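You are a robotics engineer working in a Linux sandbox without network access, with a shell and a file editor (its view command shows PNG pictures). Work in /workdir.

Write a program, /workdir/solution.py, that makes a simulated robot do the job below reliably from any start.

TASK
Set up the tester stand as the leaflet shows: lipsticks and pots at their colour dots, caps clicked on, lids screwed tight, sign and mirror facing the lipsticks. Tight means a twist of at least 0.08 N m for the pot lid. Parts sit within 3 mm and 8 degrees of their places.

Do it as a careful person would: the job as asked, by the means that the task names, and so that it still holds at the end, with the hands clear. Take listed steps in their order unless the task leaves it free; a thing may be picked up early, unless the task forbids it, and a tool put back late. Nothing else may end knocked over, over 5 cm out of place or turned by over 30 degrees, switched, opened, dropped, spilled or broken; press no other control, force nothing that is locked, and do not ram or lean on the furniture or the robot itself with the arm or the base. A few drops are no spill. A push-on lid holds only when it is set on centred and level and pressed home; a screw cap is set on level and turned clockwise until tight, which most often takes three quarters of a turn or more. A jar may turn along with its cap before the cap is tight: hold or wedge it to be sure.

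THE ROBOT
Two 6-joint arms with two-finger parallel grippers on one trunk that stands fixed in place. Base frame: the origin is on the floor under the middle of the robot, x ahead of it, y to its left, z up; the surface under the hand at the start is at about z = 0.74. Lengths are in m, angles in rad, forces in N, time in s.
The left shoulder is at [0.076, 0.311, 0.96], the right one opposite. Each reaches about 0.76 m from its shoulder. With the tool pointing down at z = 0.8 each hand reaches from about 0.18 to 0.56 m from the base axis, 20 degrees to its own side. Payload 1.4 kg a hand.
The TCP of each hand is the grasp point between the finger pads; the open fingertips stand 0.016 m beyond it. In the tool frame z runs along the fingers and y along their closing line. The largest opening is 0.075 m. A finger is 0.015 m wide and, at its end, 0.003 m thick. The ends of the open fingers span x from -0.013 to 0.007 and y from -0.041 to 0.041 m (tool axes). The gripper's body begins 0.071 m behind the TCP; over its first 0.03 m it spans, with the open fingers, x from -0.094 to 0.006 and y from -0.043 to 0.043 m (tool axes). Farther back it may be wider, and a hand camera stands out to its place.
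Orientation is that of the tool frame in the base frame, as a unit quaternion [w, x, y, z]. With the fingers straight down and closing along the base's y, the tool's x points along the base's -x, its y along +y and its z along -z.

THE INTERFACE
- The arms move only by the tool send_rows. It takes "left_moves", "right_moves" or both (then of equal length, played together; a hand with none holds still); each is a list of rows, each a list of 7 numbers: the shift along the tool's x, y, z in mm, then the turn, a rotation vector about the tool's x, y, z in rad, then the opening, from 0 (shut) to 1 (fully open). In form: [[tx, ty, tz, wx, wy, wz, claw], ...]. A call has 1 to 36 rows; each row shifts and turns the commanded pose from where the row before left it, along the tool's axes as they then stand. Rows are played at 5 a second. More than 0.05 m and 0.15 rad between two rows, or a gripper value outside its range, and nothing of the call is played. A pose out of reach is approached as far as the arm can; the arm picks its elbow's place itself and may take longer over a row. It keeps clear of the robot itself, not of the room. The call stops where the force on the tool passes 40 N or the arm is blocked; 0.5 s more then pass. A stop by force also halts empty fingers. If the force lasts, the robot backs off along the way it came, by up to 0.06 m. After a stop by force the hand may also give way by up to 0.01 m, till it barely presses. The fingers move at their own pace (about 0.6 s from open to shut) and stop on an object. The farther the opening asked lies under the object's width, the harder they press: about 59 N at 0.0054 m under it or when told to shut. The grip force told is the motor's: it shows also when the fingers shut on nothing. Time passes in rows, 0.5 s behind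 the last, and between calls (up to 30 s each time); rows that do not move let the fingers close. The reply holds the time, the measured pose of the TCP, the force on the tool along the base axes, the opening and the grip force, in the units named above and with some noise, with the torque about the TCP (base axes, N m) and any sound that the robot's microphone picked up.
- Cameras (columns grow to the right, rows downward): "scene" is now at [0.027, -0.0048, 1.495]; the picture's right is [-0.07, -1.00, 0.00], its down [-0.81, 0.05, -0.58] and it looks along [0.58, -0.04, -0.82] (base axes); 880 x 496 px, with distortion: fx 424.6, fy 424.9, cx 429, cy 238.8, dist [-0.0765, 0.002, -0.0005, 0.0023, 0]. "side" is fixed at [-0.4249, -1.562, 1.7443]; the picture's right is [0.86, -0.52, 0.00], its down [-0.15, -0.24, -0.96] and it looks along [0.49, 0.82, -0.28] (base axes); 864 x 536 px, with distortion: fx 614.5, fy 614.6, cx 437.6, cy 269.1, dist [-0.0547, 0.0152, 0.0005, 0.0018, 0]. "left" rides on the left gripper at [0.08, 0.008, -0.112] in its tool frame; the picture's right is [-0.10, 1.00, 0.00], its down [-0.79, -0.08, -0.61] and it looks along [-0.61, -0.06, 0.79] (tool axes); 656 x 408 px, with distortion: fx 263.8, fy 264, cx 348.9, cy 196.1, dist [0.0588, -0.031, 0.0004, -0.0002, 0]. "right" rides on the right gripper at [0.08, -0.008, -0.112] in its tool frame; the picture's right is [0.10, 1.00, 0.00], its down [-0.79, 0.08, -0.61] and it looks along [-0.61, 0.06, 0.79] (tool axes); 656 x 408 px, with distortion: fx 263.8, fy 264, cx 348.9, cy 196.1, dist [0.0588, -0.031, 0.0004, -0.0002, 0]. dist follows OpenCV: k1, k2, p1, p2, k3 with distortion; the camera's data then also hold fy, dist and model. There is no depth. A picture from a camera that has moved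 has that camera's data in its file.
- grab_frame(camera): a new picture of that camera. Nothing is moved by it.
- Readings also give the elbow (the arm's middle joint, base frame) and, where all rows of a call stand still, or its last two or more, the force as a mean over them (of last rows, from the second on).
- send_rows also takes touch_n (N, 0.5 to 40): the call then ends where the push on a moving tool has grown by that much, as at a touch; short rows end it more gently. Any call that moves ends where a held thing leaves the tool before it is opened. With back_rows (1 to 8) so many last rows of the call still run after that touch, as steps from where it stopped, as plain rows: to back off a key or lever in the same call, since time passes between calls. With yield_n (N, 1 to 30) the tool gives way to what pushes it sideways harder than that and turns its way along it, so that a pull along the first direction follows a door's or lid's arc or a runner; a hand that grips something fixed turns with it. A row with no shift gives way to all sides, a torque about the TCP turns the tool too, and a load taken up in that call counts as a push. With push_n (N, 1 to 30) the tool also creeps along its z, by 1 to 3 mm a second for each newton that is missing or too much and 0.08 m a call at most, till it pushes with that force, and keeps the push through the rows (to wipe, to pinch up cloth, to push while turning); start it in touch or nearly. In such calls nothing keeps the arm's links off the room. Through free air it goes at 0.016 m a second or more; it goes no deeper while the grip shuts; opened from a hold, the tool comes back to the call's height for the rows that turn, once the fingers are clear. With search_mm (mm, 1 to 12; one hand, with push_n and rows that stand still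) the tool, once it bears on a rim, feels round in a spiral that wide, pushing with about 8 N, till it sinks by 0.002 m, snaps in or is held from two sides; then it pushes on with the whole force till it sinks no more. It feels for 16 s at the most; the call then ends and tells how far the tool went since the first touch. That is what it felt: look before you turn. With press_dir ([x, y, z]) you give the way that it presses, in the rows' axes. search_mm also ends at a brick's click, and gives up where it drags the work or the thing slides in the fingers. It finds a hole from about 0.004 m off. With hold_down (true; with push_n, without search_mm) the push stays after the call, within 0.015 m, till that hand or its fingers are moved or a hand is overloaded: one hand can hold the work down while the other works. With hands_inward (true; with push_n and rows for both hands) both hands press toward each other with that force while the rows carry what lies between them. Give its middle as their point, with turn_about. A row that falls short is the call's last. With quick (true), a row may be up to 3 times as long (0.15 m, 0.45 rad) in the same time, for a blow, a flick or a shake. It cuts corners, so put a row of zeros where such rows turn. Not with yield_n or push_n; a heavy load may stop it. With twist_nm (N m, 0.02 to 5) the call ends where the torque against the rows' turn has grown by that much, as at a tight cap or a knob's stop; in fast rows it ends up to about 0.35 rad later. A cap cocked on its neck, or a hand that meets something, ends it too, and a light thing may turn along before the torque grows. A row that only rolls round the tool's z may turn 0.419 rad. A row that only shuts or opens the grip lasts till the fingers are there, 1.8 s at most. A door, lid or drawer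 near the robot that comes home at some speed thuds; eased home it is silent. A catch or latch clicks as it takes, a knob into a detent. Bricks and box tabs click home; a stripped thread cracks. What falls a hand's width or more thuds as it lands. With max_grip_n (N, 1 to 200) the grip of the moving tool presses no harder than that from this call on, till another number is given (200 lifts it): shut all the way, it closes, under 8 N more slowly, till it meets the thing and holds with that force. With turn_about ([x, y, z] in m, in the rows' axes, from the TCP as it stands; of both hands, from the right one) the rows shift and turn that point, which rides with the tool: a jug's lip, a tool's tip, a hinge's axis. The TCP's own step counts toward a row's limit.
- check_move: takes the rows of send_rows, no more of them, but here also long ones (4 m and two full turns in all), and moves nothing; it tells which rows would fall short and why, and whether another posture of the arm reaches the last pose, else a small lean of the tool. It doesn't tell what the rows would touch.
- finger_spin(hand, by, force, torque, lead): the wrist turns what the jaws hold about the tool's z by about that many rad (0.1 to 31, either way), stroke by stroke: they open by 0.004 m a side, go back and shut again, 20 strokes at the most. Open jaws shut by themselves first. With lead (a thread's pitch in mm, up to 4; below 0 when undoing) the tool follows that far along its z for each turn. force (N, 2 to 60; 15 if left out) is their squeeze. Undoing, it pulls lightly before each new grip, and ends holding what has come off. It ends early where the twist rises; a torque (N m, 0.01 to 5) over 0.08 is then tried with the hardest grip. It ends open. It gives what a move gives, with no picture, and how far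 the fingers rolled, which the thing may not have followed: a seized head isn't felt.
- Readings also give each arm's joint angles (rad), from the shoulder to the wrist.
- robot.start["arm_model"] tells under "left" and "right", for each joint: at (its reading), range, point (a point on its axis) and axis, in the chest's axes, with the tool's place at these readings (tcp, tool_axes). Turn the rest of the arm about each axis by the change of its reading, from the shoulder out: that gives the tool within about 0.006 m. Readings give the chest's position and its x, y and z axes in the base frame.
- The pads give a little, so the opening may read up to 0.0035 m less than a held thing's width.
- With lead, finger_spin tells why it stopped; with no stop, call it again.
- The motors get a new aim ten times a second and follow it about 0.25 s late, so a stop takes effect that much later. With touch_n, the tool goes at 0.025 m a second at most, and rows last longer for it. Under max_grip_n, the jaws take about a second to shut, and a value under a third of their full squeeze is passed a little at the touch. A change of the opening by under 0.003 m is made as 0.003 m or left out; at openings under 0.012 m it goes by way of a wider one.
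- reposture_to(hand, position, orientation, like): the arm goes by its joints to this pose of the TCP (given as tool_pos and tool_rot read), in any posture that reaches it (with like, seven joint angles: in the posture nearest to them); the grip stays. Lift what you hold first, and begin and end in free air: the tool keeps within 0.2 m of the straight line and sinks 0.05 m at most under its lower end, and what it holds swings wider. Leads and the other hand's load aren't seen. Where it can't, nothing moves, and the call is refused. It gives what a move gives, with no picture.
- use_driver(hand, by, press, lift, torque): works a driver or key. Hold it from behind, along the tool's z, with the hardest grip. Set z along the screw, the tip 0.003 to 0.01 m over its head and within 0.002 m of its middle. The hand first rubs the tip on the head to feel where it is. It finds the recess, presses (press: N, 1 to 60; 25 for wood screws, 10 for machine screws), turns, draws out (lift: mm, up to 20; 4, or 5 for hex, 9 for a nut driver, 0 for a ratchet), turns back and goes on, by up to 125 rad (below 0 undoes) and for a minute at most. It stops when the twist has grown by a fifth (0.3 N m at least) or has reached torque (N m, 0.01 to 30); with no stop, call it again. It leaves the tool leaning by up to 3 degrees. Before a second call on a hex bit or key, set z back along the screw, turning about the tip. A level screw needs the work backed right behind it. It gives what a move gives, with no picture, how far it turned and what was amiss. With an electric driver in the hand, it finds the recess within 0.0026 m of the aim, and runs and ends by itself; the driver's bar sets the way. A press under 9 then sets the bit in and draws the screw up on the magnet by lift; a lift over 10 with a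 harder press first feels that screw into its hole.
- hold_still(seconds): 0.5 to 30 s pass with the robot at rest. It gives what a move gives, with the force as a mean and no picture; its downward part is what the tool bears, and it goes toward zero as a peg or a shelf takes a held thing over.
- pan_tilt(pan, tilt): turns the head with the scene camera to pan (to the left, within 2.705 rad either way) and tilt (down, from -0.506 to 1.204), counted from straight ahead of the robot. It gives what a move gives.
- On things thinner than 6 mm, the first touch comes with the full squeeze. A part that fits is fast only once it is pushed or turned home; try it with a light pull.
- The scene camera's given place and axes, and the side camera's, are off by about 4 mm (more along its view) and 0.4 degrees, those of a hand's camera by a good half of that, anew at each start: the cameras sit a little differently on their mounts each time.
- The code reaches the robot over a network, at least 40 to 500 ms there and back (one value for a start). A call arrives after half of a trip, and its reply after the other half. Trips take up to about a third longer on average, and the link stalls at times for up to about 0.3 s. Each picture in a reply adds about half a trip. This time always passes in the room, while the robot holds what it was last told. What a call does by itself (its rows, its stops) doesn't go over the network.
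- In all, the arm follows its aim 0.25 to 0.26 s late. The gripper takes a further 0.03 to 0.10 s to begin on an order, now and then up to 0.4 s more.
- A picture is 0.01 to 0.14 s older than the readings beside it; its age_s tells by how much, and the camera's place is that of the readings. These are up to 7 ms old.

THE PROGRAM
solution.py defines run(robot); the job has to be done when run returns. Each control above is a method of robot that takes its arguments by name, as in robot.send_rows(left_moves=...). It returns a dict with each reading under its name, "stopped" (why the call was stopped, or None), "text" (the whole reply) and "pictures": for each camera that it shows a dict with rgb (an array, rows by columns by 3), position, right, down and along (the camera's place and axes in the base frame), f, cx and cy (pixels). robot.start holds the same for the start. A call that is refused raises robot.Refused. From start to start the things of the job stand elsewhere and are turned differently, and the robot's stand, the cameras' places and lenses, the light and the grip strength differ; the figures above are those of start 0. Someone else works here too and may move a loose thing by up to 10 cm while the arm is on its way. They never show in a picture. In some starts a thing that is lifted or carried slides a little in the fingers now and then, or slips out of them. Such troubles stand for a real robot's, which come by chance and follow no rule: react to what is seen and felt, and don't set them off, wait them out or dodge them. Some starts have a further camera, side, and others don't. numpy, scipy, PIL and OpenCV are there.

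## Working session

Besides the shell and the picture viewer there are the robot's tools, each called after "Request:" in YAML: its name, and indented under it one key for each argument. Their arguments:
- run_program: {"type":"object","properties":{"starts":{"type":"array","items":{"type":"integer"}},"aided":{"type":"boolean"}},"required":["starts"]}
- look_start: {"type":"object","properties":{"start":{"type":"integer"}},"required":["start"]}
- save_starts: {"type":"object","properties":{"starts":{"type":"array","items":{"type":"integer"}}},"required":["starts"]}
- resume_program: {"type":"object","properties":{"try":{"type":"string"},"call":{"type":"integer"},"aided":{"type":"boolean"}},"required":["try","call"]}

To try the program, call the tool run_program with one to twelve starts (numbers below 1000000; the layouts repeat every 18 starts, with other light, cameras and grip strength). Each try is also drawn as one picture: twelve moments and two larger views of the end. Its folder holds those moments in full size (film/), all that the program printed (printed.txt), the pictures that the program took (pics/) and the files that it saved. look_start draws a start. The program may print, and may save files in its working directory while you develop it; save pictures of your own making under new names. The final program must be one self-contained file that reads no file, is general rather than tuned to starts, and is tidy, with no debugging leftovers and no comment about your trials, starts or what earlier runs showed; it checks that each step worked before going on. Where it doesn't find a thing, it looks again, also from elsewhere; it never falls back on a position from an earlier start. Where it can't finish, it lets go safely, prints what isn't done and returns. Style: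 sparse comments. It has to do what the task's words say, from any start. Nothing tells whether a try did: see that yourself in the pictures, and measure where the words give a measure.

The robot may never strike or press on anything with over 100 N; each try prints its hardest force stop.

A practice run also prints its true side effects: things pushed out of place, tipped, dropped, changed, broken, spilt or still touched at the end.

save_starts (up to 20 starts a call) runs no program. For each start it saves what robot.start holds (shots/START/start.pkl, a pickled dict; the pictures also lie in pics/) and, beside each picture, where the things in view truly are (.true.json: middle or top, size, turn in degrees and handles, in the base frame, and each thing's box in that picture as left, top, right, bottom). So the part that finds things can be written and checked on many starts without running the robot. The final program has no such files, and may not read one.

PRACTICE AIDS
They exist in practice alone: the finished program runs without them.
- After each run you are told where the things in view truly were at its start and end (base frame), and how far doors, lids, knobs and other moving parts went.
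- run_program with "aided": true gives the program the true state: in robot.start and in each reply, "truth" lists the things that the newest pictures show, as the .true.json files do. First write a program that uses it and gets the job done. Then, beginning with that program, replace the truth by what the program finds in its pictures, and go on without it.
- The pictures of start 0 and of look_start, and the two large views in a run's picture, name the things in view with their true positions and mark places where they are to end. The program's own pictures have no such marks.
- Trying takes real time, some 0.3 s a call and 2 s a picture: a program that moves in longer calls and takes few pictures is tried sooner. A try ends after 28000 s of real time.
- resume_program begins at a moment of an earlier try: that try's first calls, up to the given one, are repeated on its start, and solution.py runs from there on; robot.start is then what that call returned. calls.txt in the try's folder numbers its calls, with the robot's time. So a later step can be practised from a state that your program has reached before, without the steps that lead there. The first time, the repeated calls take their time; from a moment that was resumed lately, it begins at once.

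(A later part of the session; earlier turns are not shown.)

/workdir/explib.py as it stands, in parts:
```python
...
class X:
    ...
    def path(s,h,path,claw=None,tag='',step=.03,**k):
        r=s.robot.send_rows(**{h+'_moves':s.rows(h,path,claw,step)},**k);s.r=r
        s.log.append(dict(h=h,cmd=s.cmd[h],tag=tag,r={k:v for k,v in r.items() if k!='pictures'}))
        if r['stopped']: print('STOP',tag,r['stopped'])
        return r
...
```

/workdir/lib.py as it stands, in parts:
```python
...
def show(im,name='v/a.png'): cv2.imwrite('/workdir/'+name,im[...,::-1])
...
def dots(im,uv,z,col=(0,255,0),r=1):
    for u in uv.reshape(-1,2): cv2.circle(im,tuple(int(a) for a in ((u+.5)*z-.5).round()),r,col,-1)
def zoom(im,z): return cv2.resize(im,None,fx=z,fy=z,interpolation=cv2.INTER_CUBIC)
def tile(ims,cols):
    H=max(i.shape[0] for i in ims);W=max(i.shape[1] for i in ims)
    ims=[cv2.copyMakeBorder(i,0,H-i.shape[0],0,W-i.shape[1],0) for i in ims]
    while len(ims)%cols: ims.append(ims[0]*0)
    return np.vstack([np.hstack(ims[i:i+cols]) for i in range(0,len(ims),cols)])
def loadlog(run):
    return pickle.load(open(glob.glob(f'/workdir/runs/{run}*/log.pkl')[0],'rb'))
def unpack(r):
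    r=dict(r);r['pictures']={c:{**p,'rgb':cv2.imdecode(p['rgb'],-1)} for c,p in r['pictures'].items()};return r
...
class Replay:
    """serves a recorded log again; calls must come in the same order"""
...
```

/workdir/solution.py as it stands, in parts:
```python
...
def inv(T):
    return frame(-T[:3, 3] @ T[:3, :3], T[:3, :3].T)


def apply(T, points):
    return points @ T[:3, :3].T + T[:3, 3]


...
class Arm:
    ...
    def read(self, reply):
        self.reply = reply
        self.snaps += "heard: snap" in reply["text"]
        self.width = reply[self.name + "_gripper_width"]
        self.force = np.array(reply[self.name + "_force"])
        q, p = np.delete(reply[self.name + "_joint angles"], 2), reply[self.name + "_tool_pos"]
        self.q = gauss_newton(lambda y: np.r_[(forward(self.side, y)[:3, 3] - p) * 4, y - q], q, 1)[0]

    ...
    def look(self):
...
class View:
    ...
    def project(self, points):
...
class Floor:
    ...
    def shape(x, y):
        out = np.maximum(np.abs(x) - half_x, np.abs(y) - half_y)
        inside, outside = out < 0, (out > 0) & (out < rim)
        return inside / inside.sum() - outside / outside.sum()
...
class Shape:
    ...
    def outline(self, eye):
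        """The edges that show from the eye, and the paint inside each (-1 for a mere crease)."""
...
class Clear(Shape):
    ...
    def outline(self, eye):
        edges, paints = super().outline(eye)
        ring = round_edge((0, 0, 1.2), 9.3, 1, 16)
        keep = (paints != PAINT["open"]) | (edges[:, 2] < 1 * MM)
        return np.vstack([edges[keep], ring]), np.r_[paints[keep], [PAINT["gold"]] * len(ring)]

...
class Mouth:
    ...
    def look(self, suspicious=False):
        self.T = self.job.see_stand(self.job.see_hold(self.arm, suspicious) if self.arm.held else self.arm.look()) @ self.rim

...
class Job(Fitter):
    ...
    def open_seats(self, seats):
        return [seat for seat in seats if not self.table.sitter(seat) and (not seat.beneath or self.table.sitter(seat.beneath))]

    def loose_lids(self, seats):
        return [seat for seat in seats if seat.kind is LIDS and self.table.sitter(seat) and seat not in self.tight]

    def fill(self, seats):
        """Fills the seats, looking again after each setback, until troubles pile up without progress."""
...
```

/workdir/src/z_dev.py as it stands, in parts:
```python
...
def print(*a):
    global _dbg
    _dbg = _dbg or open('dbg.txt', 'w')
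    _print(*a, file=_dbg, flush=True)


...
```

```bash
cd /workdir; cat pv.py; cat fl.py; sed -n 180,219p src/e_parts.py; cat src/g_kinds.py
```

```text
from lib import *
log=loadlog(sys.argv[1]);ims=[]
for a in sys.argv[2:]:
    lo,hi=(map(int,a.split('-')) if '-' in a else (int(a),int(a)))
    for i in range(lo,min(hi+1,len(log))):
        if log[i][0]=='grab_frame':
            im=cv2.imdecode(list(log[i][2]['pictures'].values())[0]['rgb'],-1);cv2.putText(im,str(i),(5,20),0,.7,(0,255,255),2);ims.append(im)
show(tile(ims,2 if len(ims)<5 else 3))
from lib import *
# fl.py RUN call... : the last fit before each call
F=loadfits(sys.argv[1]);ims=[]
for a in sys.argv[2:]:
    x=[x for x in F if x['call']<=int(a)][-1]
    ims.append(overlay(fitview(x),x['shape'],[x['T']],1.5,90,f"{x['call']} {x['who']}"))
show(tile(ims,5))
        ring = np.clip((warm[1:4].max(0) - (warm[0] + warm[4]) / 2) / 0.06 - 0.3, -0.3, 1)
        return np.where(paints == PAINT["gold"], ring, sheen(tone(sample(view.rgb, uv + gap)), tone(sample(view.rgb, uv - gap))))


class Plate(Shape):
    """A plate with a coloured border whose lower edge is hidden in a slot."""

    def __init__(self, width, paint):
        super().__init__(slab(width, 4, 100, paint))
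        self.spots = self.spots[:0]

    def outline(self, eye):
        edges, paints = super().outline(eye)
        keep = (edges[:, 2] > 1 * MM) | (np.abs(edges[:, 4]) > 0.9)
        return edges[keep], paints[keep]


def slab(x, y, z, paint):
    return oblong(x / 2, y / 2), [(0, 0, paint), (1, 0, paint), (1, z, paint), (0, z)]


def lipstick(shade):
    return Shape((CIRCLE, [(0, 0, shade), (7.8, 0, shade), (9.3, 1.5, shade), (9.3, 26.6, "gold"), (9.4, 29, shade),
                           (9.3, 30, "open"), (7.4, 30, "gold"), (7.4, 48, "open"), (5.7, 48, shade), (5.7, 60, shade),
                           (4.85, 64.5, shade), (2, 68, shade), (0, 68)]))


def pot(shade):
    return Shape(slab(35.6, 35.6, 27, shade), (CIRCLE, [(14.8, 27, shade), (13.6, 34.6, shade), (12.4, 35.6, "white"), (0, 35.6)]))


LID = Shape((CIRCLE, [(0, 0, "gold"), (17.4, 0, "gold"), (17.3, 12, "gold"), (15.8, 13.4, "gold"), (0, 13.4)]))
CUP = Shape((CIRCLE, [(0, 0, "copper"), (16.5, 0, "copper"), (16.5, 50, "copper"), (11, 50, "open"),
                      (12, 62, "swab"), (13, 67, "swab"), (0, 69)]))
CAP = Clear((CIRCLE, [(0, 0, "open"), (10, 0, "open"), (10, 2.4, "clear"), (10, 43, "frost"), (0, 43)]))
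SIGN, MIRROR = Plate(150, "rose"), Plate(80, "black")
MAT, BIN = Shape(slab(220, 250, 6, "mat")), Shape(slab(210, 280, 90, "card"))
LEAFLET, STAND = Shape(slab(420, 4, 300, "white")), Shape(slab(280, 150, 32, "white"))


# ---------------------------------------------------------------- the parts and their places

class Kind:
    """A sort of part. Holds are pairs of height and width in mm; only the first serves to seat it."""

    def __init__(self, name, shape, hand, holds, squeeze, lean, clue=None, tilts=(0,), count=1):
        self.name, self.shape, self.hand, self.holds, self.squeeze = name, shape, hand, holds, squeeze
        self.lean, self.clue, self.tilts, self.count = lean, clue, tilts, count
        self.least_score = 0.14 if isinstance(shape, Plate) else 0.3


POTS = [Kind(shade + " pot", pot(shade), "right", [(23, 35.6), (34, 29)], 30, 30, ("white", [0.042], shade))
        for shade in ("green", "yellow", "blue")]
LIDS = Kind("lid", LID, "right", [(10, 34.6)], 20, 0, ("gold", [0.016], None), count=3)
SWAB_CUP = Kind("swab cup", CUP, "right", [(36, 32.8), (26, 32.8), (44, 32.8), (13, 32.8)], 30, 30, ("copper", [0.027], None),
                (0, 50, 90))
LIPSTICKS = [Kind(shade + " lipstick", lipstick(shade), "left", [(23, 18.6), (15, 18.6), (39, 14.6)], 20, 30,
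                  ("gold", [0.013, 0.042], shade), (0, 30, 60, 90))
             for shade in ("red", "orange", "pink", "purple", "brown")]
CAPS = Kind("cap", CAP, "left", [(28, 20), (20, 20), (35, 20)], 14, 20, ("clear", [0.017, 0.049], None), (0, 90, 180), 5)
THE_MIRROR = Kind("mirror", MIRROR, "right", [], 8, 30)
THE_SIGN = Kind("sign", SIGN, "left", [], 8, 30)
KINDS = [THE_MIRROR, THE_SIGN, *POTS, SWAB_CUP, LIDS, *(LIPSTICKS[i] for i in (0, 2, 3, 1, 4)), CAPS]
# what is fixed on the mats, in their own frames: the plates' holders and the lipsticks' hoops
HOLDERS = {THE_SIGN: (0, (0, 0.089, 0.006)), THE_MIRROR: (1, (0.044, 0.089, 0.006))}
HOOPS = np.array([(25, -36, 6), (-25, -36, 6), (75, -96, 6), (0, -96, 6), (-75, -96, 6)]) * MM


class Seat:
    """A place in the stand's frame, with the height at which a part's foot first meets it."""

    def __init__(self, kind, x, y, floor, rim, beneath=None):
        self.kind, self.beneath = kind, beneath
        self.T, self.depth = frame(np.array([x, y, floor]) * MM), (rim - floor) * MM

    def reach(self, grasp):
        """How deep the part goes in before the fingers have to let go."""
        return self.depth if self.beneath else min(self.depth, grasp.height - 9 * MM)


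HOLE_FLOOR, SLOT_FLOOR = 10, 20
POT_SEATS = [Seat(kind, x, POCKET_Y, DECK, POCKET_TOP) for kind, x in zip(POTS, POCKETS)]
LIPSTICK_SEATS = [Seat(kind, x, HOLE_Y, HOLE_FLOOR, STEP_TOP) for kind, x in zip(LIPSTICKS, HOLES)]
STEPS = [POT_SEATS,
         [Seat(LIDS, x, POCKET_Y, DECK + 28.6, DECK + 35.6, seat) for x, seat in zip(POCKETS, POT_SEATS)],
         [Seat(SWAB_CUP, RING, POCKET_Y, DECK, POCKET_TOP)],
         LIPSTICK_SEATS,
         [Seat(CAPS, x, HOLE_Y, HOLE_FLOOR + 30, HOLE_FLOOR + 68, seat) for x, seat in zip(HOLES, LIPSTICK_SEATS)],
         [Seat(THE_MIRROR, 86, SLOT_Y, SLOT_FLOOR, RAIL_TOP)],
         [Seat(THE_SIGN, -48, SLOT_Y, SLOT_FLOOR, RAIL_TOP)]]
SPARE_SLOT = Seat(THE_MIRROR, -20, SLOT_Y, SLOT_FLOOR, RAIL_TOP)


class Part:
    def __init__(self, kind, T, seat=None):
        self.kind, self.shape, self.T, self.seat = kind, kind.shape, T, seat

    def middle(self):
        return apply(self.T, self.shape.middle)

    def solid(self):
        return solid(self.T, np.maximum(self.shape.size, (0, 0.01, 0)), self.shape.round)

    def hide(self, view):
        view.hide(apply(self.T, self.shape.hull), 1)


class Table:
    """What is known of the things on the table."""

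    def __init__(self, stand):
        self.stand, self.parts, self.failures, self.handy = stand, [], [], {}

    def see_fixtures(self, view):
        self.mats = find_mats(view)
        bins = [find_fixture(view, BIN, apply(mat, np.array([x, -0.035, 0])), 0.008)[0]
                for mat, x in zip(self.mats, (-0.241, 0.241))]
        self.leaflet = find_fixture(view, LEAFLET, (self.mats[0] + self.mats[1])[:2, 3] / 2 + (0.24, 0), 0.07,
                                    np.radians(30), (-0.08, -0.04, 0, 0.04, 0.08))[0]
        self.fixed = [ROBOT_PLATE, block((-0.21, 0, 0), (0.21, 0.1, 0.3), self.leaflet)]
        self.fixed += [solid(T, BIN.size + (0.004, 0.004, 0.004)) for T in bins]
        self.fixed += [solid(self.mats[0] @ frame(at), (0.029, 0.029, 0.008), True) for at in HOOPS]
        self.fixed += [solid(self.holder(kind), (0.8 * kind.shape.size[0], 0.02, 0.012)) for kind in HOLDERS]

    def place_stand(self, T):
        T = flattened(T)
        for part in self.parts:
            if part.seat:
                part.T = T @ inv(self.stand) @ part.T
        self.stand = T

    def obstacles(self, *without):
        boxes = [block(low, high, self.stand) for low, high in STAND_OUTLINE]
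        return self.fixed + boxes + [part.solid() for part in self.parts if part not in without]

    def loose(self, kind):
        return [part for part in self.parts if part.kind is kind and part.seat in (None, SPARE_SLOT)]

    def sitter(self, seat):
        return next((part for part in self.parts if part.seat is seat), None)

    def missing(self, kind):
        return kind.count - sum(part.kind is kind for part in self.parts)

    def holder(self, kind):
        mat, at = HOLDERS[kind]
        return self.mats[mat] @ frame(at)

    def failed_at(self, T, turn=0.4):
        """How often a try has failed with the tool near this pose."""
        return sum(norm((T - F)[:3, 3]) < 0.035 and norm(rotvec(T[:3, :3].T @ F[:3, :3])) <= turn for F in self.failures)

    def identify(self, views, kinds):
        """Finds the loose parts of these kinds anew."""
        views = [view.copy() for view in views]
        self.parts = [part for part in self.parts if part.seat or part.kind not in kinds]
        for part, view in itertools.product(self.parts, views):
            if part.seat or part.kind is THE_MIRROR:
                part.hide(view)
        for kind in kinds:
            wanted = self.missing(kind)
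            if kind is CAPS:
                for view in views:
                    for at in HOOPS:
                        view.hide(apply(self.mats[0], round_edge(at / MM + 7 * EZ, 14, 1, 12)[:, :3]), 1)
                    view.hide(apply(self.stand, STAND.hull), 1)
                    view.hide(apply(self.leaflet, LEAFLET.hull), 1)
                    for part in self.parts:
                        part.hide(view)
            if not wanted:
                continue
            if kind in HOLDERS:
                found = [find_plate(kind.shape, views, self.holder(kind), 0.009)]
            else:
                found = [search(kind.shape, views, self.mats, xy, kind.tilts)
                         for xy in likely_spots(views, kind.clue, self.obstacles(), 3 * wanted + 1)]
            found = [(score, T) for score, T in found if score > kind.least_score]
            for score, T in sorted(found, key=lambda pair: -pair[0] * 0.8 ** self.failed_at(pair[1], np.pi)):
                if wanted and clearance(apply(T, np.outer((0.3, 0.5, 0.7, 0.9), kind.shape.size * EZ)), self.obstacles()) > 0.002:
                    wanted -= 1
                    self.parts.append(Part(kind, T))
                    print("found", kind.name, round(score, 2), self.parts[-1].middle(), T[:3, 2].round(2))
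                    for view in views if kind is not THE_SIGN else ():
                        self.parts[-1].hide(view)

    def around(self, part):
        """The obstacles other than the part and what it sits on or bears."""
        return self.obstacles(*(other for other in self.parts if norm((other.middle() - part.middle())[:2]) < 0.008))

    def in_sight(self, part, eye):
        points = apply(part.T, part.shape.middle + np.outer((-0.3, 0, 0.3, 0.45), part.shape.size * EZ))
        return 1 - screened(points, eye, self.around(part)).mean()

    def unhidden(self, view, part):
        """The view without what stands before the part."""
        view, eye, reach = view.copy(), view.T[:3, 3], norm(part.shape.size) / 2 + 0.02
        across = unit(np.cross(part.middle() - eye, view.T[:3, 1]))
        points = part.middle() + lattice(reach, reach / 16)[:, :2] @ (across, unit(np.cross(part.middle() - eye, across)))
        radius = int(view.f[0] * reach / 16 / norm(part.middle() - eye)) + 1
        for u, v in view.project(points)[screened(points, eye, self.around(part))].astype(int).tolist():
            cv2.circle(view.free, (u, v), radius, 0, -1)
        return view

    def spot(self, part, views):
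        """Finds the part anew near where it was. A single view may only confirm its pose."""
        views, R = [self.unhidden(view, part) for view in views], part.T[:3, :3]
        if part.kind in HOLDERS:
            score, T = find_plate(part.shape, views, part.T, 0.012)
            print("spot plate", round(score, 2), (T - part.T)[:3, 3])
        else:
            tilt = np.degrees(np.arccos(np.clip(R[2, 2], -1, 1)))
            leaning = bool(abs(wrap(tilt, 90)) > 7)
            tilt = tilt if leaning else round(tilt / 90) * 90
            angles = np.array([heading(R[:, 2] if tilt % 180 else R[:, 0]), np.radians(tilt)])
            centre = part.middle()
            for step in (0.003, 0.002, 0.001):
                score, centre, angles, _ = climb(part.shape, views, self.mats, centre, angles, step, leaning)
            T, other = posed(part.shape, centre, attitude(*angles)), search(part.shape, views, self.mats, centre[:2], part.kind.tilts)
            print("spot", len(views), part.kind.name, round(score, 2), round(other[0], 2), (centre - part.middle()) * 1e3)
            if len(views) == 1 and (other[0] > score + 0.05 or norm(centre - part.middle()) > 0.006):
                return False
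            score, T = other if other[0] > score + 0.04 else (score, T)
        if score < part.kind.least_score * (1.1 if len(views) == 1 else 0.7):
            return False
        part.T = T
        return True

    def sharpen(self, part, view):
        """Fits the part's edges where enough of it shows; tells whether it seems to be there still."""
        view = self.unhidden(view, part)
        shown = part.shape.match(view, part.T[:3, :3], part.middle()[None], 0)[1][0]
        lean = 0.05 if abs(wrap(np.arccos(np.clip(part.T[2, 2], -1, 1)), np.pi / 2)) > 0.1 else 0.008
        ray = unit(part.middle() - view.T[:3, 3])
        slope = np.clip(0.25 * ray[:2] / max(-ray[2], 0.1), -1.5, 1.5)
        T, score = fit_shape(part.shape, view, part.T, np.eye(3), (0.004, 0.004, 0.001), (lean, lean, 0.1), slope)
        print("sharpen", round(score, 2), round(shown, 2), (apply(T, part.shape.middle) - part.middle()) * 1e3)
        if shown > 0.35 and score > 0.7 * part.kind.least_score:
            part.T = T
        return shown < 0.35 or score > 0.45 * part.kind.least_score
```

```bash
cd /workdir; python - <<'E'
from lib import *
ims=[]
for run,a,b in (('040_start8',1312,1340),('040_start11',1268,1296),('040_start9',1163,1180)):
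    log=loadlog(run)
    idx=[i for i in range(a,b) if log[i][0]=='grab_frame']
    print(run,idx)
    for i in idx[-2:] if run!='040_start8' else idx[-4:-2]:
        im=cv2.imdecode(list(log[i][2]['pictures'].values())[0]['rgb'],-1);cv2.putText(im,run+' '+str(i),(5,20),0,.7,(0,255,255),2);ims.append(im)
show(tile(ims,2))
E
```

```text
040_start8 [1315, 1319, 1320, 1322, 1332, 1333, 1335]
040_start11 [1268, 1272, 1273, 1275, 1285, 1286, 1288, 1290]
040_start9 [1163, 1167, 1168, 1170]
```

View /workdir/v/a.png

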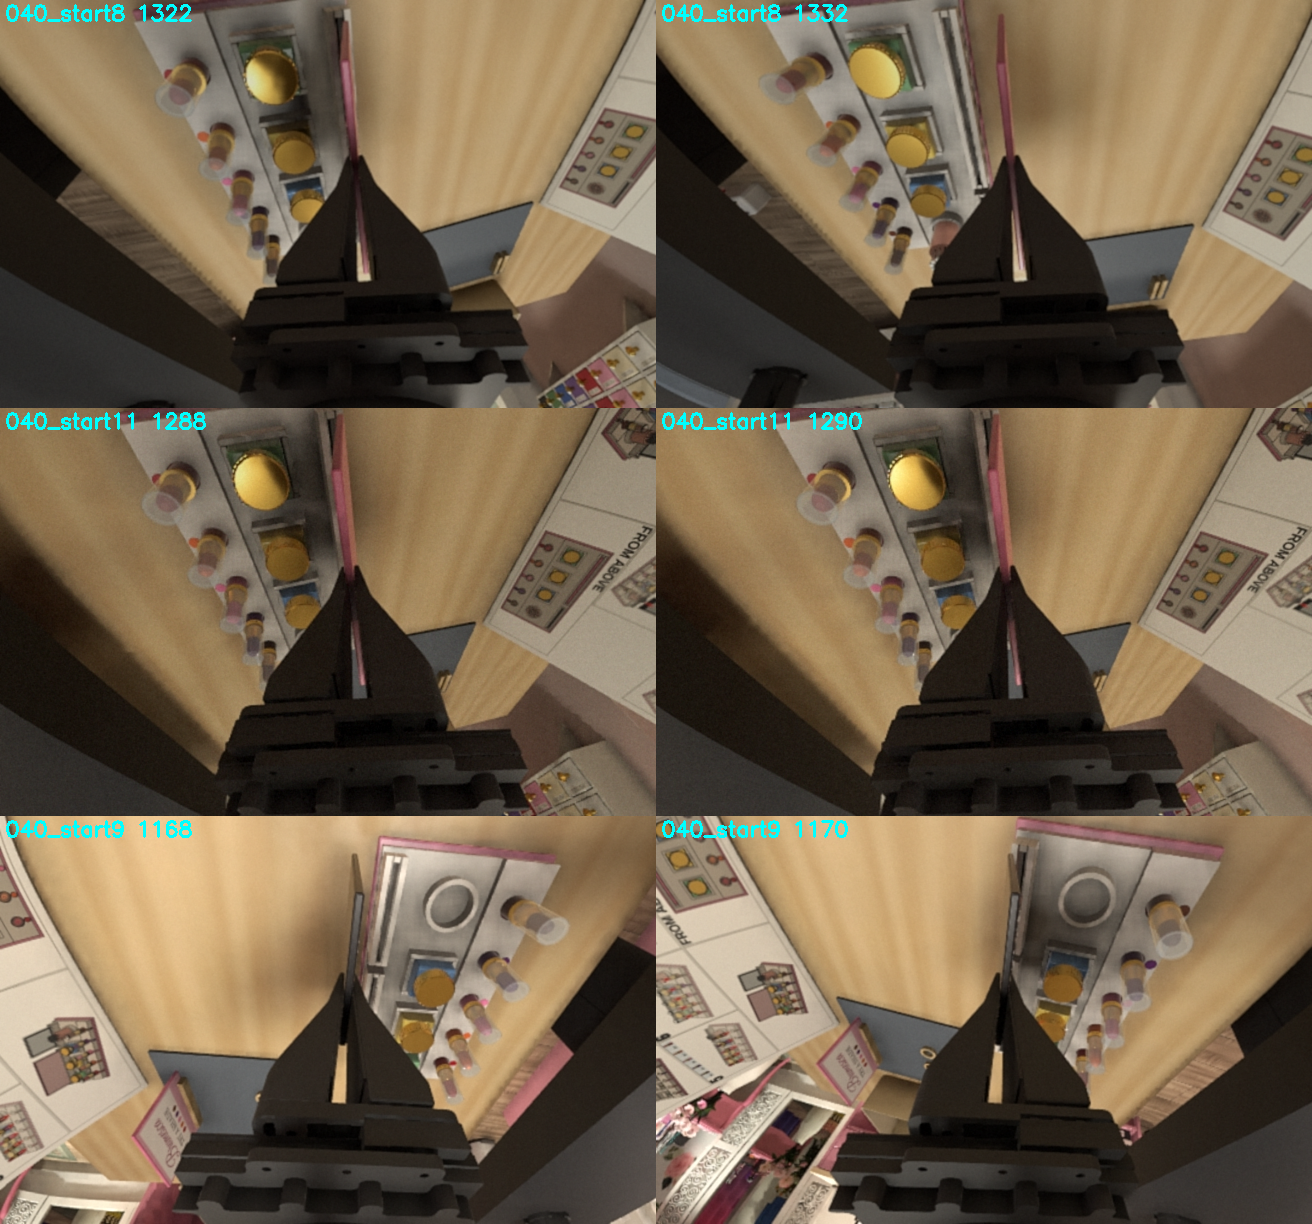

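```bash
cd /workdir; cat rp.py; cat src/z_dev.py; ls runs/040_start8 | head -30; mkdir -p old/v40; cp src/*.py old/v40/; cp solution.py old/v40/sol40.py
```

```text
import sys,os,glob,shutil,runpy
from lib import Replay,loadlog
log=loadlog(sys.argv[1]);os.makedirs('runs/999_replay',exist_ok=True);os.chdir('runs/999_replay')
for f in glob.glob('*'): os.remove(f)
g=runpy.run_path('/workdir/solution.py');g['run'](Replay(log))
_print, _dbg, _rec = print, None, [None]


def print(*a):
    global _dbg
    _dbg = _dbg or open('dbg.txt', 'w')
    _print(*a, file=_dbg, flush=True)


class Recorder:
    """Development only: keeps every call and reply."""
    def __init__(s, robot):
        s.robot, s.Refused, s.log = robot, robot.Refused, []
        s.start, s.clock = robot.start, robot.start['clock']
        s.truth = robot.start.get('truth')
        s.log.append(('start', {}, s.pack(robot.start)))
    def pack(s, r):
        r = dict(r)
        r['pictures'] = {c: {**p, 'rgb': cv2.imencode('.png', p['rgb'])[1]} for c, p in (r.get('pictures') or {}).items() if c != 'side'}
        return r
    def __getattr__(s, name):
        def call(**k):
            try: r = getattr(s.robot, name)(**k)
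            except s.Refused as e:
                print('REFUSED', name, e); raise
            s.log.append((name, k, s.pack(r)))
            if r.get('truth') and k.get('camera') == 'scene': s.truth = r['truth']
            s.clock = r.get('clock', getattr(s, 'clock', 0))
            if r.get('stopped'): print('STOPPED', len(s.log) - 1, r['stopped'])
            if 'out of reach' in r['text']: print('SHORT', len(s.log) - 1, [l for l in r['text'].split('\n') if 'out of reach' in l][0][55:])
            for line in r['text'].split('\n'):
                if 'sound' in line or 'hear' in line: print('SOUND', len(s.log) - 1, line)
            return r
        return call


_run = run


def run(robot):
    import pickle, traceback, time
    np.set_printoptions(precision=4, suppress=True, linewidth=170)
    rec = _rec[0] = Recorder(robot)
    try:
        _run(rec)
    except Exception:
        print(traceback.format_exc()); _print(traceback.format_exc()[-600:])
    finally:
        print('cpu', round(time.process_time()), 'calls', len(rec.log))
        pickle.dump(rec.log, open('log.pkl', 'wb'))


def say(*a):
    print(*a); _print(*a)


_marks = [None]


def mark(job):
    n = getattr(job, 'base', 0) + len(job.robot.log) - 1
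    if n != _marks[0]:
        _marks[0] = n; save_state(job, 'c%04d' % n)


def keep_views(views):
    import pickle
    with open('views.pkl', 'ab') as f:
        pickle.dump((len(_rec[0].log) - 1, [{**{k: x for k, x in v.__dict__.items() if k not in ('rgb', 'free')}, 'png': cv2.imencode('.png', v.rgb)[1], 'free': cv2.imencode('.png', v.free)[1]} for v in views]), f)


def save_state(job, name):
    import pickle
    t, seats = job.table, [s for step in STEPS for s in step] + [SPARE_SLOT]
    pickle.dump(dict(new=True, tight=[seats.index(s) for s in job.tight],
        arms={h: dict(x=a.x, lag=a.lag, command=a.command, opening=a.opening, q=a.q, width=a.width, sightings=job.sightings[a],
                      held=a.held and t.parts.index(a.held), hold=getattr(a, 'hold', None), grasped=getattr(a, 'grasped', None), aim=a.aim) for h, a in job.arms.items()},
        base=getattr(job, 'base', 0) + len(job.robot.log) - 1, active=job.active and job.active.name, head=job.head, stands=job.stands,
        table={k: v for k, v in t.__dict__.items() if k != 'parts'},
        parts=[(p.kind.name, p.T, p.seat and seats.index(p.seat)) for p in t.parts]), open(name + '.state', 'wb'))
    print('STATE', name, 'call', getattr(job, 'base', 0) + len(job.robot.log) - 1, job.robot.clock)


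def load_state(job, pattern='*/*'):
    import pickle, glob
    found = [(sum(norm(v['q'] - job.arms[h].q) for h, v in d['arms'].items()), f, d) for f in sorted(glob.glob('/workdir/runs/' + pattern + '.state'))[::-1] for d in [pickle.load(open(f, 'rb'))]]
    gap, f, d = min(found, key=lambda x: x[0])
    print('LOADED', f, gap)
    job.base = d.get('base', 0)
    seats = [s for step in STEPS for s in step] + [SPARE_SLOT]
    job.tight = {seats[i] for i in d.get('tight', ())}
    t = job.table = Table.__new__(Table)
    t.failures = []; t.handy = {}; t.__dict__.update(d['table']); t.parts = []
    for name, T, seat in d['parts']:
        if name == 'hoop': continue
        t.parts.append(Part([k for k in KINDS if k.name == name][0], T)); t.parts[-1].seat = None if seat is None else seats[seat]
    for h, v in d['arms'].items():
        a = job.arms[h]; a.tune(v['x']); job.sightings[a] = v['sightings']
        a.lag, a.command, a.opening, a.q, a.width, a.hold = v['lag'] if d.get('new') else a.lag, v['command'], v['opening'], v['q'], v['width'], v['hold']
        a.grasped, a.aim = v.get('grasped'), v.get('aim', forward(a.side, a.command))
        a.held = None if v['held'] is None else t.parts[v['held']]
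    job.active, job.head, job.stands = job.arms.get(d['active']), d['head'], d['stands']


_fit_shape, _fits = fit_shape, []


def fit_shape(shape, view, T, *a, **k):
    import pickle, inspect
    out = _fit_shape(shape, view, T, *a, **k)
    name = [x.name for x in KINDS if x.shape.bodies is shape.bodies][0]
    with open('fits.pkl', 'ab') as f:
        pickle.dump(dict(who=inspect.stack(0)[1].function, name=name, T0=T, T=out[0], call=_rec[0] and len(_rec[0].log) - 1,
                         view={k: v for k, v in view.__dict__.items() if k not in ('rgb', 'free')}, free=cv2.imencode('.png', view.free)[1]), f)
    return out
c0083.state
c0182.state
c0254.state
c0281.state
c0393.state
c0583.state
c0596.state
c0647.state
c0701.state
c0917.state
c0985.state
c1013.state
c1061.state
c1074.state
c1262.state
c1297.state
c1435.state
c1487.state
c1518.state
calls.txt
dbg.txt
film
film.png
fits.pkl
log.pkl
pics
printed.txt
solution.py
views.pkl
```

```bash
cd /workdir; cat lib.py; cat src/c_view.py | sed -n 1,175p
```

```text
import glob,pickle,time,sys,os,json
for _f in sorted(glob.glob('/workdir/src/[a-y]_*.py')): exec(compile(open(_f).read(),_f,'exec'))
np.set_printoptions(precision=4,suppress=True,linewidth=170)
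def show(im,name='v/a.png'): cv2.imwrite('/workdir/'+name,im[...,::-1])
def start(s): return pickle.load(open(f'/workdir/shots/{s}/start.pkl','rb'))
class FakeStart:
    def __init__(s,st): s.start=st
def dots(im,uv,z,col=(0,255,0),r=1):
    for u in uv.reshape(-1,2): cv2.circle(im,tuple(int(a) for a in ((u+.5)*z-.5).round()),r,col,-1)
def zoom(im,z): return cv2.resize(im,None,fx=z,fy=z,interpolation=cv2.INTER_CUBIC)
def tile(ims,cols):
    H=max(i.shape[0] for i in ims);W=max(i.shape[1] for i in ims)
    ims=[cv2.copyMakeBorder(i,0,H-i.shape[0],0,W-i.shape[1],0) for i in ims]
    while len(ims)%cols: ims.append(ims[0]*0)
    return np.vstack([np.hstack(ims[i:i+cols]) for i in range(0,len(ims),cols)])
def loadlog(run):
    return pickle.load(open(glob.glob(f'/workdir/runs/{run}*/log.pkl')[0],'rb'))
def unpack(r):
    r=dict(r);r['pictures']={c:{**p,'rgb':cv2.imdecode(p['rgb'],-1)} for c,p in r['pictures'].items()};return r
def commands(log,state=None):
    """yields index, hand, list of commanded joints per row, reading after"""
    cmd={};arms={h:Arm(FakeStart(log[0][2]),h) for h in ('left','right')}
    if state: cmd={h:forward(arms[h].side,v['command']) for h,v in pickle.load(open(state,'rb'))['arms'].items()}
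    for i,(name,k,r) in enumerate(log):
        if name=='reposture_to':
            cmd[k['hand']]=frame(k['position'],Rotation.from_quat(np.roll(k['orientation'],-1)).as_matrix());arms[k['hand']].read(r)
        if name=='send_rows':
            h='left' if 'left_moves' in k else 'right';a=arms[h];qs=[backward(a.side,cmd[h])];q0=a.q
            for row in k[h+'_moves']:
                cmd[h]=cmd[h]@twist(np.array(row[:6])*[1e-3,1e-3,1e-3,1,1,1]);qs.append(backward(a.side,cmd[h]))
            a.read(r);yield i,h,np.array(qs),q0,a.q,r
def loadviews(s=None):
    out=[]
    for d in pickle.load(open('/workdir/views.pkl','rb')):
        if s is not None and d['s']!=s: continue
        w=View.__new__(View);w.__dict__.update(d);w.rgb=cv2.imdecode(d['png'],-1);w.free=cv2.imdecode(d['free'],-1);del w.png;out.append(w)
    return out
def things(s): return json.load(open(f'/workdir/shots/{s}/pics/000_scene.true.json'))['things']
def truepose(t,h=None):
    h=h or t['size'][2];R=rot(np.radians(t['yaw'])*EZ)@rot(np.radians(t['tilt'])*EY)
    return frame(np.array(t['centre'])-R[:,2]*h/2,R)
def sceneview(s):
    """scene view with its pose corrected on the true boxes"""
    v=View(start(s)['pictures']['scene']);P=[];U=[]
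    for t in things(s):
        if 'box' in t and t['tilt']==0 and t['name'] in('tester lipstick','cream pot','swab cup','tester mirror','tester sign','tester stand'):
            C=np.array(list(itertools.product((-.5,.5),repeat=3)))*t['size']@rot(np.radians(t['yaw'])*EZ).T+t['centre'];P.append(C);b=t['box'];U.append([(b[0]+b[2])/2,(b[1]+b[3])/2])
    P=np.array(P);T0=v.T.copy()
    def res(x):
        v.T=T0@twist(x);u=v.project(P);return np.r_[((u.min(1)+u.max(1))/2-U).ravel(),x/([.012]*3+[.014]*3)]
    x,_=gauss_newton(res,np.zeros(6),3);res(x);return v
def loadsurvey(s):
    d=pickle.load(open(glob.glob(f'/workdir/runs/0[01][09]_start{s}/survey.pkl')[0],'rb'));out=[]
    for x in d['views']:
        w=View.__new__(View);w.__dict__.update(x);w.rgb=cv2.imdecode(x['png'],-1);w.free=cv2.imdecode(x['free'],-1);del w.png;out.append(w)
    d['views']=out
    try: X=pickle.load(open('/workdir/recal.pkl','rb'))
    except OSError: return d
    for h,vs in (('left',out[1:7]),('right',out[7:])):
        a=Arm(FakeStart(_st0()),h);a.tune(X[s,h])
        for v in vs: v.tool=a.model(v.q,v.drag);v.T=v.tool@a.mount
    return d
@functools.cache
def _st0(): return {k:v for k,v in start(0).items() if k!='pictures'}
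class Replay:
    """serves a recorded log again; calls must come in the same order"""
    class Refused(Exception): pass
    def __init__(s,log): s.log=log;s.i=0;s.start=unpack(log[0][2]);s.truth=None
    def __getattr__(s,name):
        def call(**k):
            s.i+=1
            if s.i>=len(s.log) or s.log[s.i][0]!=name: raise EOFError((s.i,name))
            r=unpack(s.log[s.i][2]);s.truth=r.get('truth',s.truth);return r
        return call
def handviews(log):
    """hand views of a log with joints and drag"""
    arms={h:Arm(FakeStart(log[0][2]),h) for h in ('left','right')};st={}
    for i,h,qs,q0,q1,r in commands(log): st[i]=(h,qs[-1],r)
    for i,(name,k,r) in enumerate(log):
        if i in st: a=arms[st[i][0]];a.read(r);a.command=st[i][1]
        if name=='grab_frame' and k['camera'] in arms:
            a=arms[k['camera']];a.robot=type('R',(),{'grab_frame':lambda s,camera,r=r:unpack(r)})();yield i,a
def loadfits(run):
    d=glob.glob(f'/workdir/runs/{run}*')[0];log=pickle.load(open(d+'/log.pkl','rb'));out=[]
    with open(d+'/fits.pkl','rb') as f:
        while True:
            try: x=pickle.load(f)
            except EOFError: break
            i=x['call']
            while not(log[i][0]=='grab_frame'): i-=1
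            x['pic']=list(log[i][2]['pictures'].values())[0]['rgb'];x['shape']=[k for k in KINDS if k.name==x['name']][0].shape;out.append(x)
    return out
def fitview(x):
    v=View.__new__(View);v.__dict__.update(x['view']);v.rgb=balanced(cv2.imdecode(x['pic'],-1));v.free=cv2.imdecode(x['free'],-1);return v
def overlay(v,shape,Ts,z=3,half=60,label='',at=None):
    c=v.project(apply(Ts[-1],shape.middle)) if at is None else at;x0,y0=(np.clip(c,half,np.array(v.rgb.shape[1::-1])-half)-half).astype(int)
    im=zoom(v.rgb[y0:y0+2*half,x0:x0+2*half],z)
    for T,col in zip(Ts[::-1],((0,255,0),(255,0,255))):
        e=shape.outline(apply(inv(T),v.T[:3,3]))[0];P=apply(T,e[:,:3]);P=P[v.sees(P)] if len(P) else P
        dots(im,v.project(P)-(x0,y0),z,col,1)
    cv2.putText(im,label,(3,14),0,.5,(0,255,255),1);return im

def stateof(run):
    l=open(glob.glob(f'/workdir/runs/{run}*/dbg.txt')[0]).readline().split()
    return l[1] if l[0]=='LOADED' else None
# ---------------------------------------------------------------- pictures

# along the finger: z, x of its slanted back, its thickness
FINGER = np.array([[16, -4, 3], [3, -14, 4.5], [-12, -25, 7], [-34, -44, 14], [-47, -66, 18], [-56, -94, 21],
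                   [-71, -94, 22]]) * MM
FINGER_FRONT = 6 * MM
WOOD = np.array([180, 160, 128])


def sample(image, uv):
    flat = uv.reshape(-1, uv.shape[-2], 2).astype(np.float32)
    values = cv2.remap(image, flat, None, cv2.INTER_LINEAR, borderMode=cv2.BORDER_REPLICATE)
    return values.reshape(uv.shape[:-1] + image.shape[2:])


def balanced(rgb):
    """The picture with its colours scaled so that the table top looks like WOOD."""
    pixels = rgb[::4, ::4].reshape(-1, 3) + 1.0
    green, blue = pixels[:, 1] / pixels[:, 0], pixels[:, 2] / pixels[:, 0]
    wood = pixels[(np.abs(green - 0.84) < 0.1) & (np.abs(blue - 0.6) < 0.13) & (pixels[:, 0] > 60)]
    if len(wood) < 200:
        return rgb
    bright = wood[wood[:, 0] >= np.median(wood[:, 0])]
    return np.clip(rgb * (WOOD / np.median(bright, 0)).astype(np.float32) + 0.5, 0, 255).astype(np.uint8)


class View:
    """A picture with the pose T of its camera (x right, y down, z ahead)."""

    def __init__(self, picture):
        axes = np.array([picture["right"], picture["down"], picture["along"]]).T
        self.T = frame(picture["position"], rot(rotvec(axes)))
        self.f = np.array([picture["f"], picture.get("fy", picture["f"])])
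        self.c = np.array([picture["cx"], picture["cy"]])
        self.dist = picture.get("dist", [0] * 5)
        self.rgb = balanced(picture["rgb"])
        self.free = np.zeros(self.rgb.shape[:2], np.uint8)
        self.free[3:-3, 3:-3] = 1

    def project(self, points):
        Q = (points - self.T[:3, 3]) @ self.T[:3, :3]
        depth = np.maximum(Q[..., 2], 0.01)
        x, y = Q[..., 0] / depth, Q[..., 1] / depth
        k1, k2, p1, p2 = self.dist[:4]
        r = np.minimum(x * x + y * y, 2.6)
        gain = 1 + k1 * r + k2 * r * r + 2 * (p1 * y + p2 * x)
        return np.stack([x * gain + p2 * r, y * gain + p1 * r], -1) * self.f + self.c

    def sees(self, points):
        return sample(self.free, self.project(points)) > 0

    def hide(self, points, margin=3):
        hull = cv2.convexHull(np.clip(self.project(points), -3000, 3000).astype(np.int32))
        cv2.fillConvexPoly(self.free, hull, 0)
        cv2.polylines(self.free, [hull], True, 0, 2 * margin)

    def copy(self):
        view = copy.copy(self)
        view.free = self.free.copy()
        return view

    def hide_fingers(self):
        for side in (-1, 1):
            for pair in zip(FINGER, FINGER[1:]):
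                self.hide(apply(self.tool, np.array([[x, side * (self.width / 2 + y), z] for z, back, thick in pair
                                                     for x in (FINGER_FRONT, back) for y in (0, thick)])), 5)
        body = itertools.product((-0.094, 0.008), (-0.05, 0.05), (-0.06, -0.1))
        self.hide(apply(self.tool, np.array(list(body))))


@functools.lru_cache(6)
def smoothed(view):
    return cv2.GaussianBlur(view.rgb.astype(np.float32), (0, 0), 0.6)


def straight_edge(a, b, bright, count):
    """Rows of point, tangent and the way to the brighter side."""
    a, b = np.array(a) * MM, np.array(b) * MM
    along = np.linspace(0.1, 0.9, count) if count < 8 else np.linspace(0.04, 0.96, count)
    return np.c_[a + along[:, None] * (b - a), np.tile(np.r_[unit(b - a), bright], (count, 1))]


def round_edge(centre, radius, bright, count):
    a = (np.arange(count) + 0.5) * 2 * np.pi / count
    out = np.c_[np.cos(a), np.sin(a), 0 * a]
    return np.c_[(out * radius + centre) * MM, np.cross(EZ, out), out * bright]


def box_edge(x0, x1, y0, y1, z, bright, nx, ny):
    return np.vstack([straight_edge((x0, y0, z), (x1, y0, z), -bright * EY, nx),
                      straight_edge((x0, y1, z), (x1, y1, z), bright * EY, nx),
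                      straight_edge((x0, y0, z), (x0, y1, z), -bright * EX, ny),
                      straight_edge((x1, y0, z), (x1, y1, z), bright * EX, ny)])


def behind_boxes(points, eye, boxes):
    d = eye - points
    d = np.where(np.abs(d) < 1e-9, 1e-9, d)[:, None]
    t0, t1 = (boxes[:, 0] + 2e-4 - points[:, None]) / d, (boxes[:, 1] - 2e-4 - points[:, None]) / d
    enter, leave = np.minimum(t0, t1).max(2), np.maximum(t0, t1).min(2)
    return ((enter < leave) & (leave > 0) & (enter < 1)).any(1)


def image_edges(view, edges, T):
    uv = view.project(apply(T, edges[:, :3]))
    tangent = unit(view.project(apply(T, edges[:, :3] + 1e-4 * edges[:, 3:6])) - uv)
    normal = tangent[:, ::-1] * (1, -1)
    bright = view.project(apply(T, edges[:, :3] + 1e-4 * edges[:, 6:9])) - uv
    return uv, normal * np.sign((bright * normal).sum(1))[:, None]


def nearest_peak(strength, offsets, reach):
    """For each profile of edge strengths, the offset and height of the peak that is strong and near."""
    inner = strength[:, 1:-1]
    peaks = (inner >= strength[:, 2:]) & (inner >= strength[:, :-2])
    merit = np.where(peaks, np.sqrt(np.maximum(inner, 0)) * np.exp(-0.5 * (offsets[1:-1] / reach) ** 2), 0)
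    i, rows = merit.argmax(1) + 1, np.arange(len(merit))
    a, b, c = strength[rows, i - 1], strength[rows, i], strength[rows, i + 1]
    fraction = 0.5 * (a - c) / np.minimum(a - 2 * b + c, -1e-6)
    return offsets[i] + fraction * (offsets[1] - offsets[0]), np.where(merit.max(1) > 0, b, 0)


def edge_misses(view, edges, T, reach):
    """For each edge, how far off it lies in the picture, how strong it is, and how it moves with T."""
    uv, normal = image_edges(view, edges, T)
    offsets = np.arange(-reach - 1, reach + 1.01, 0.5)
    line = uv[:, None] + offsets[:, None] * normal[:, None]
    profile = sample(smoothed(view), line)
    rise = profile[:, 2:] - profile[:, :-2]
    strength = rise.mean(2)
    if edges.shape[1] > 9:
        paints, gap = edges[:, 9:].astype(int), 1.3 * normal[:, None]
        inside, outside = (likeness(paints, sample(view.rgb, line[:, 1:-1] + way)) for way in (gap, -gap))
        strength = (norm(rise) / 1.7 - 1.5) * np.clip(0.25 + inside - outside, 0, 1)
    miss, height = nearest_peak(strength, offsets[1:-1], reach)
    return np.c_[miss, height, np.stack([((view.project(apply(T @ twist(1e-5 * e), edges[:, :3])) - uv) * normal).sum(1)
                                         for e in np.eye(6)], 1) / 1e-5]


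def firmness(sigma):
    return np.diag(np.asarray(sigma) ** -2.0)


def fit_edges(sights, T, prior, stiffness, reaches):
    """Fits a pose to pairs of view and edges; returns it, its information matrix and the share of edges found."""
    for reach in reaches:
        rows = np.vstack([edge_misses(view, edges, T, reach) for view, edges in sights])
        miss, height, J = rows[:, 0], rows[:, 1], rows[:, 2:]
        away, step = untwist(inv(prior) @ T), np.zeros(6)
        for _ in range(5):
            weight = np.clip((height - 1.5) / 10, 0, 1) / (1 + (4 * (miss - J @ step) / reach) ** 2) ** 2
            H = J.T @ (J * weight[:, None])
            step = np.linalg.solve(H + stiffness, J.T @ (weight * miss) - stiffness @ away)
        T = T @ twist(step)
    return T, H, np.mean((np.abs(miss) < 0.7) & (height > 2.5))


def slide_edges(view, edges, poses, reach):
    """Of the poses, the one whose edges match best after a shift in the picture; and that shift."""
    smooth = cv2.GaussianBlur(np.log(smoothed(view).mean(2) + 20), (0, 0), 1.3)
    gradient = np.dstack([cv2.Sobel(smooth, cv2.CV_32F, 1, 0), cv2.Sobel(smooth, cv2.CV_32F, 0, 1)])
    gradient *= (view.free / (norm(gradient) + 0.25))[..., None]
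    gx, gy = np.pad(gradient.transpose(2, 0, 1), ((0, 0), (reach, reach), (reach, reach)))
    size, best = 2 * reach + 1, (-np.inf,)
    for T in poses:
        uv, normal = image_edges(view, edges, T)
        inside = (uv > 0).all(1) & (uv < np.array(view.free.shape[::-1]) - 1).all(1)
        score = np.zeros((size, size), np.float32)
        for (u, v), (a, b) in zip(uv[inside].round().astype(int), normal[inside].tolist()):
            score += a * gx[v:v + size, u:u + size] + b * gy[v:v + size, u:u + size]
        if score.max() > best[0]:
            best = score.max(), T, np.array(np.unravel_index(score.argmax(), score.shape))[::-1] - reach
    return best[1:]
```

```bash
cd /workdir; cat > rs.py <<'E'
import sys,os,glob,runpy,types
import lib
from lib import *
def replay(run,call,end,hook=None,src=None):
    """replays a run from the state at this call with its own program; hook(g) may wrap things first"""
    d=glob.glob(f'/workdir/runs/{run}*')[0];log=loadlog(run);os.makedirs('/workdir/runs/999_replay',exist_ok=True);os.chdir('/workdir/runs/999_replay')
    for f in glob.glob('*'): os.remove(f)
    m=types.ModuleType('sol');sys.modules['sol']=m;g=m.__dict__;exec(compile(open(src or d+'/solution.py').read(),'sol','exec'),g)
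    n=call
    while 'left_joint angles' not in log[n][2]: n-=1
    r=Replay(log[:end]);r.start=unpack(log[n][2]);r.i=call;rec=g['_rec'][0]=g['Recorder'](r)
    job=g['Job'](rec);g['load_state'](job,os.path.basename(d)+'/c%04d'%call);job.replay=r
    if hook: hook(g,job)
    try:
        for seats in g['STEPS']:
            if job.open_seats(seats) or job.loose_lids(seats): job.fill(seats)
    except EOFError as e: print('end',e)
    os.chdir('/workdir');return g,job
E
cat > t24.py <<'E'
from rs import *
ims=[]
def hook(g,job):
    old=g['Hands'].see_plate;look=g['Arm'].look;last=[]
    def lk(a): last[:]=[look(a)];return last[0]
    g['Arm'].look=lk
    def new(s,arm):
        old(s,arm);v=last[0];T=v.tool@arm.hold;z=2
        im=zoom(v.rgb[:230,250:450],z*1.5)
        for TT,col in((v.tool@arm.grasped,(0,0,255)),(T,(0,255,0))):
            e=arm.held.shape.outline(apply(inv(TT),v.T[:3,3]))[0];dots(im,v.project(apply(TT,e[:,:3]))-(250,0),z*1.5,col,1)
        cv2.putText(im,str(job.replay.i),(5,20),0,.7,(0,255,255),2);ims.append(im)
        print(job.replay.i,inv(arm.grasped)[:3,3],inv(arm.hold)[:3,3])
    g['Hands'].see_plate=new
replay('040_start8',1297,1322,hook);replay('040_start11',1254,1276,hook);replay('040_start9',1148,1170,hook)
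show(tile(ims,3))
E
python t24.py; tail -5 runs/999_replay/dbg.txt
```

```text
end (1298, 'send_rows')
end (1255, 'send_rows')
end (1149, 'send_rows')
LOADED /workdir/runs/040_start9/c1148.state 0.035981754598423434
SETBACK no swab cup is in sight and in reach call 0Traceback (most recent call last):
  File "/workdir/t24.py", line 16, in <module>
    show(tile(ims,3))
         ~~~~^^^^^^^
  File "/workdir/lib.py", line 12, in tile
    H=max(i.shape[0] for i in ims);W=max(i.shape[1] for i in ims)
ValueError: max() iterable argument is empty
```

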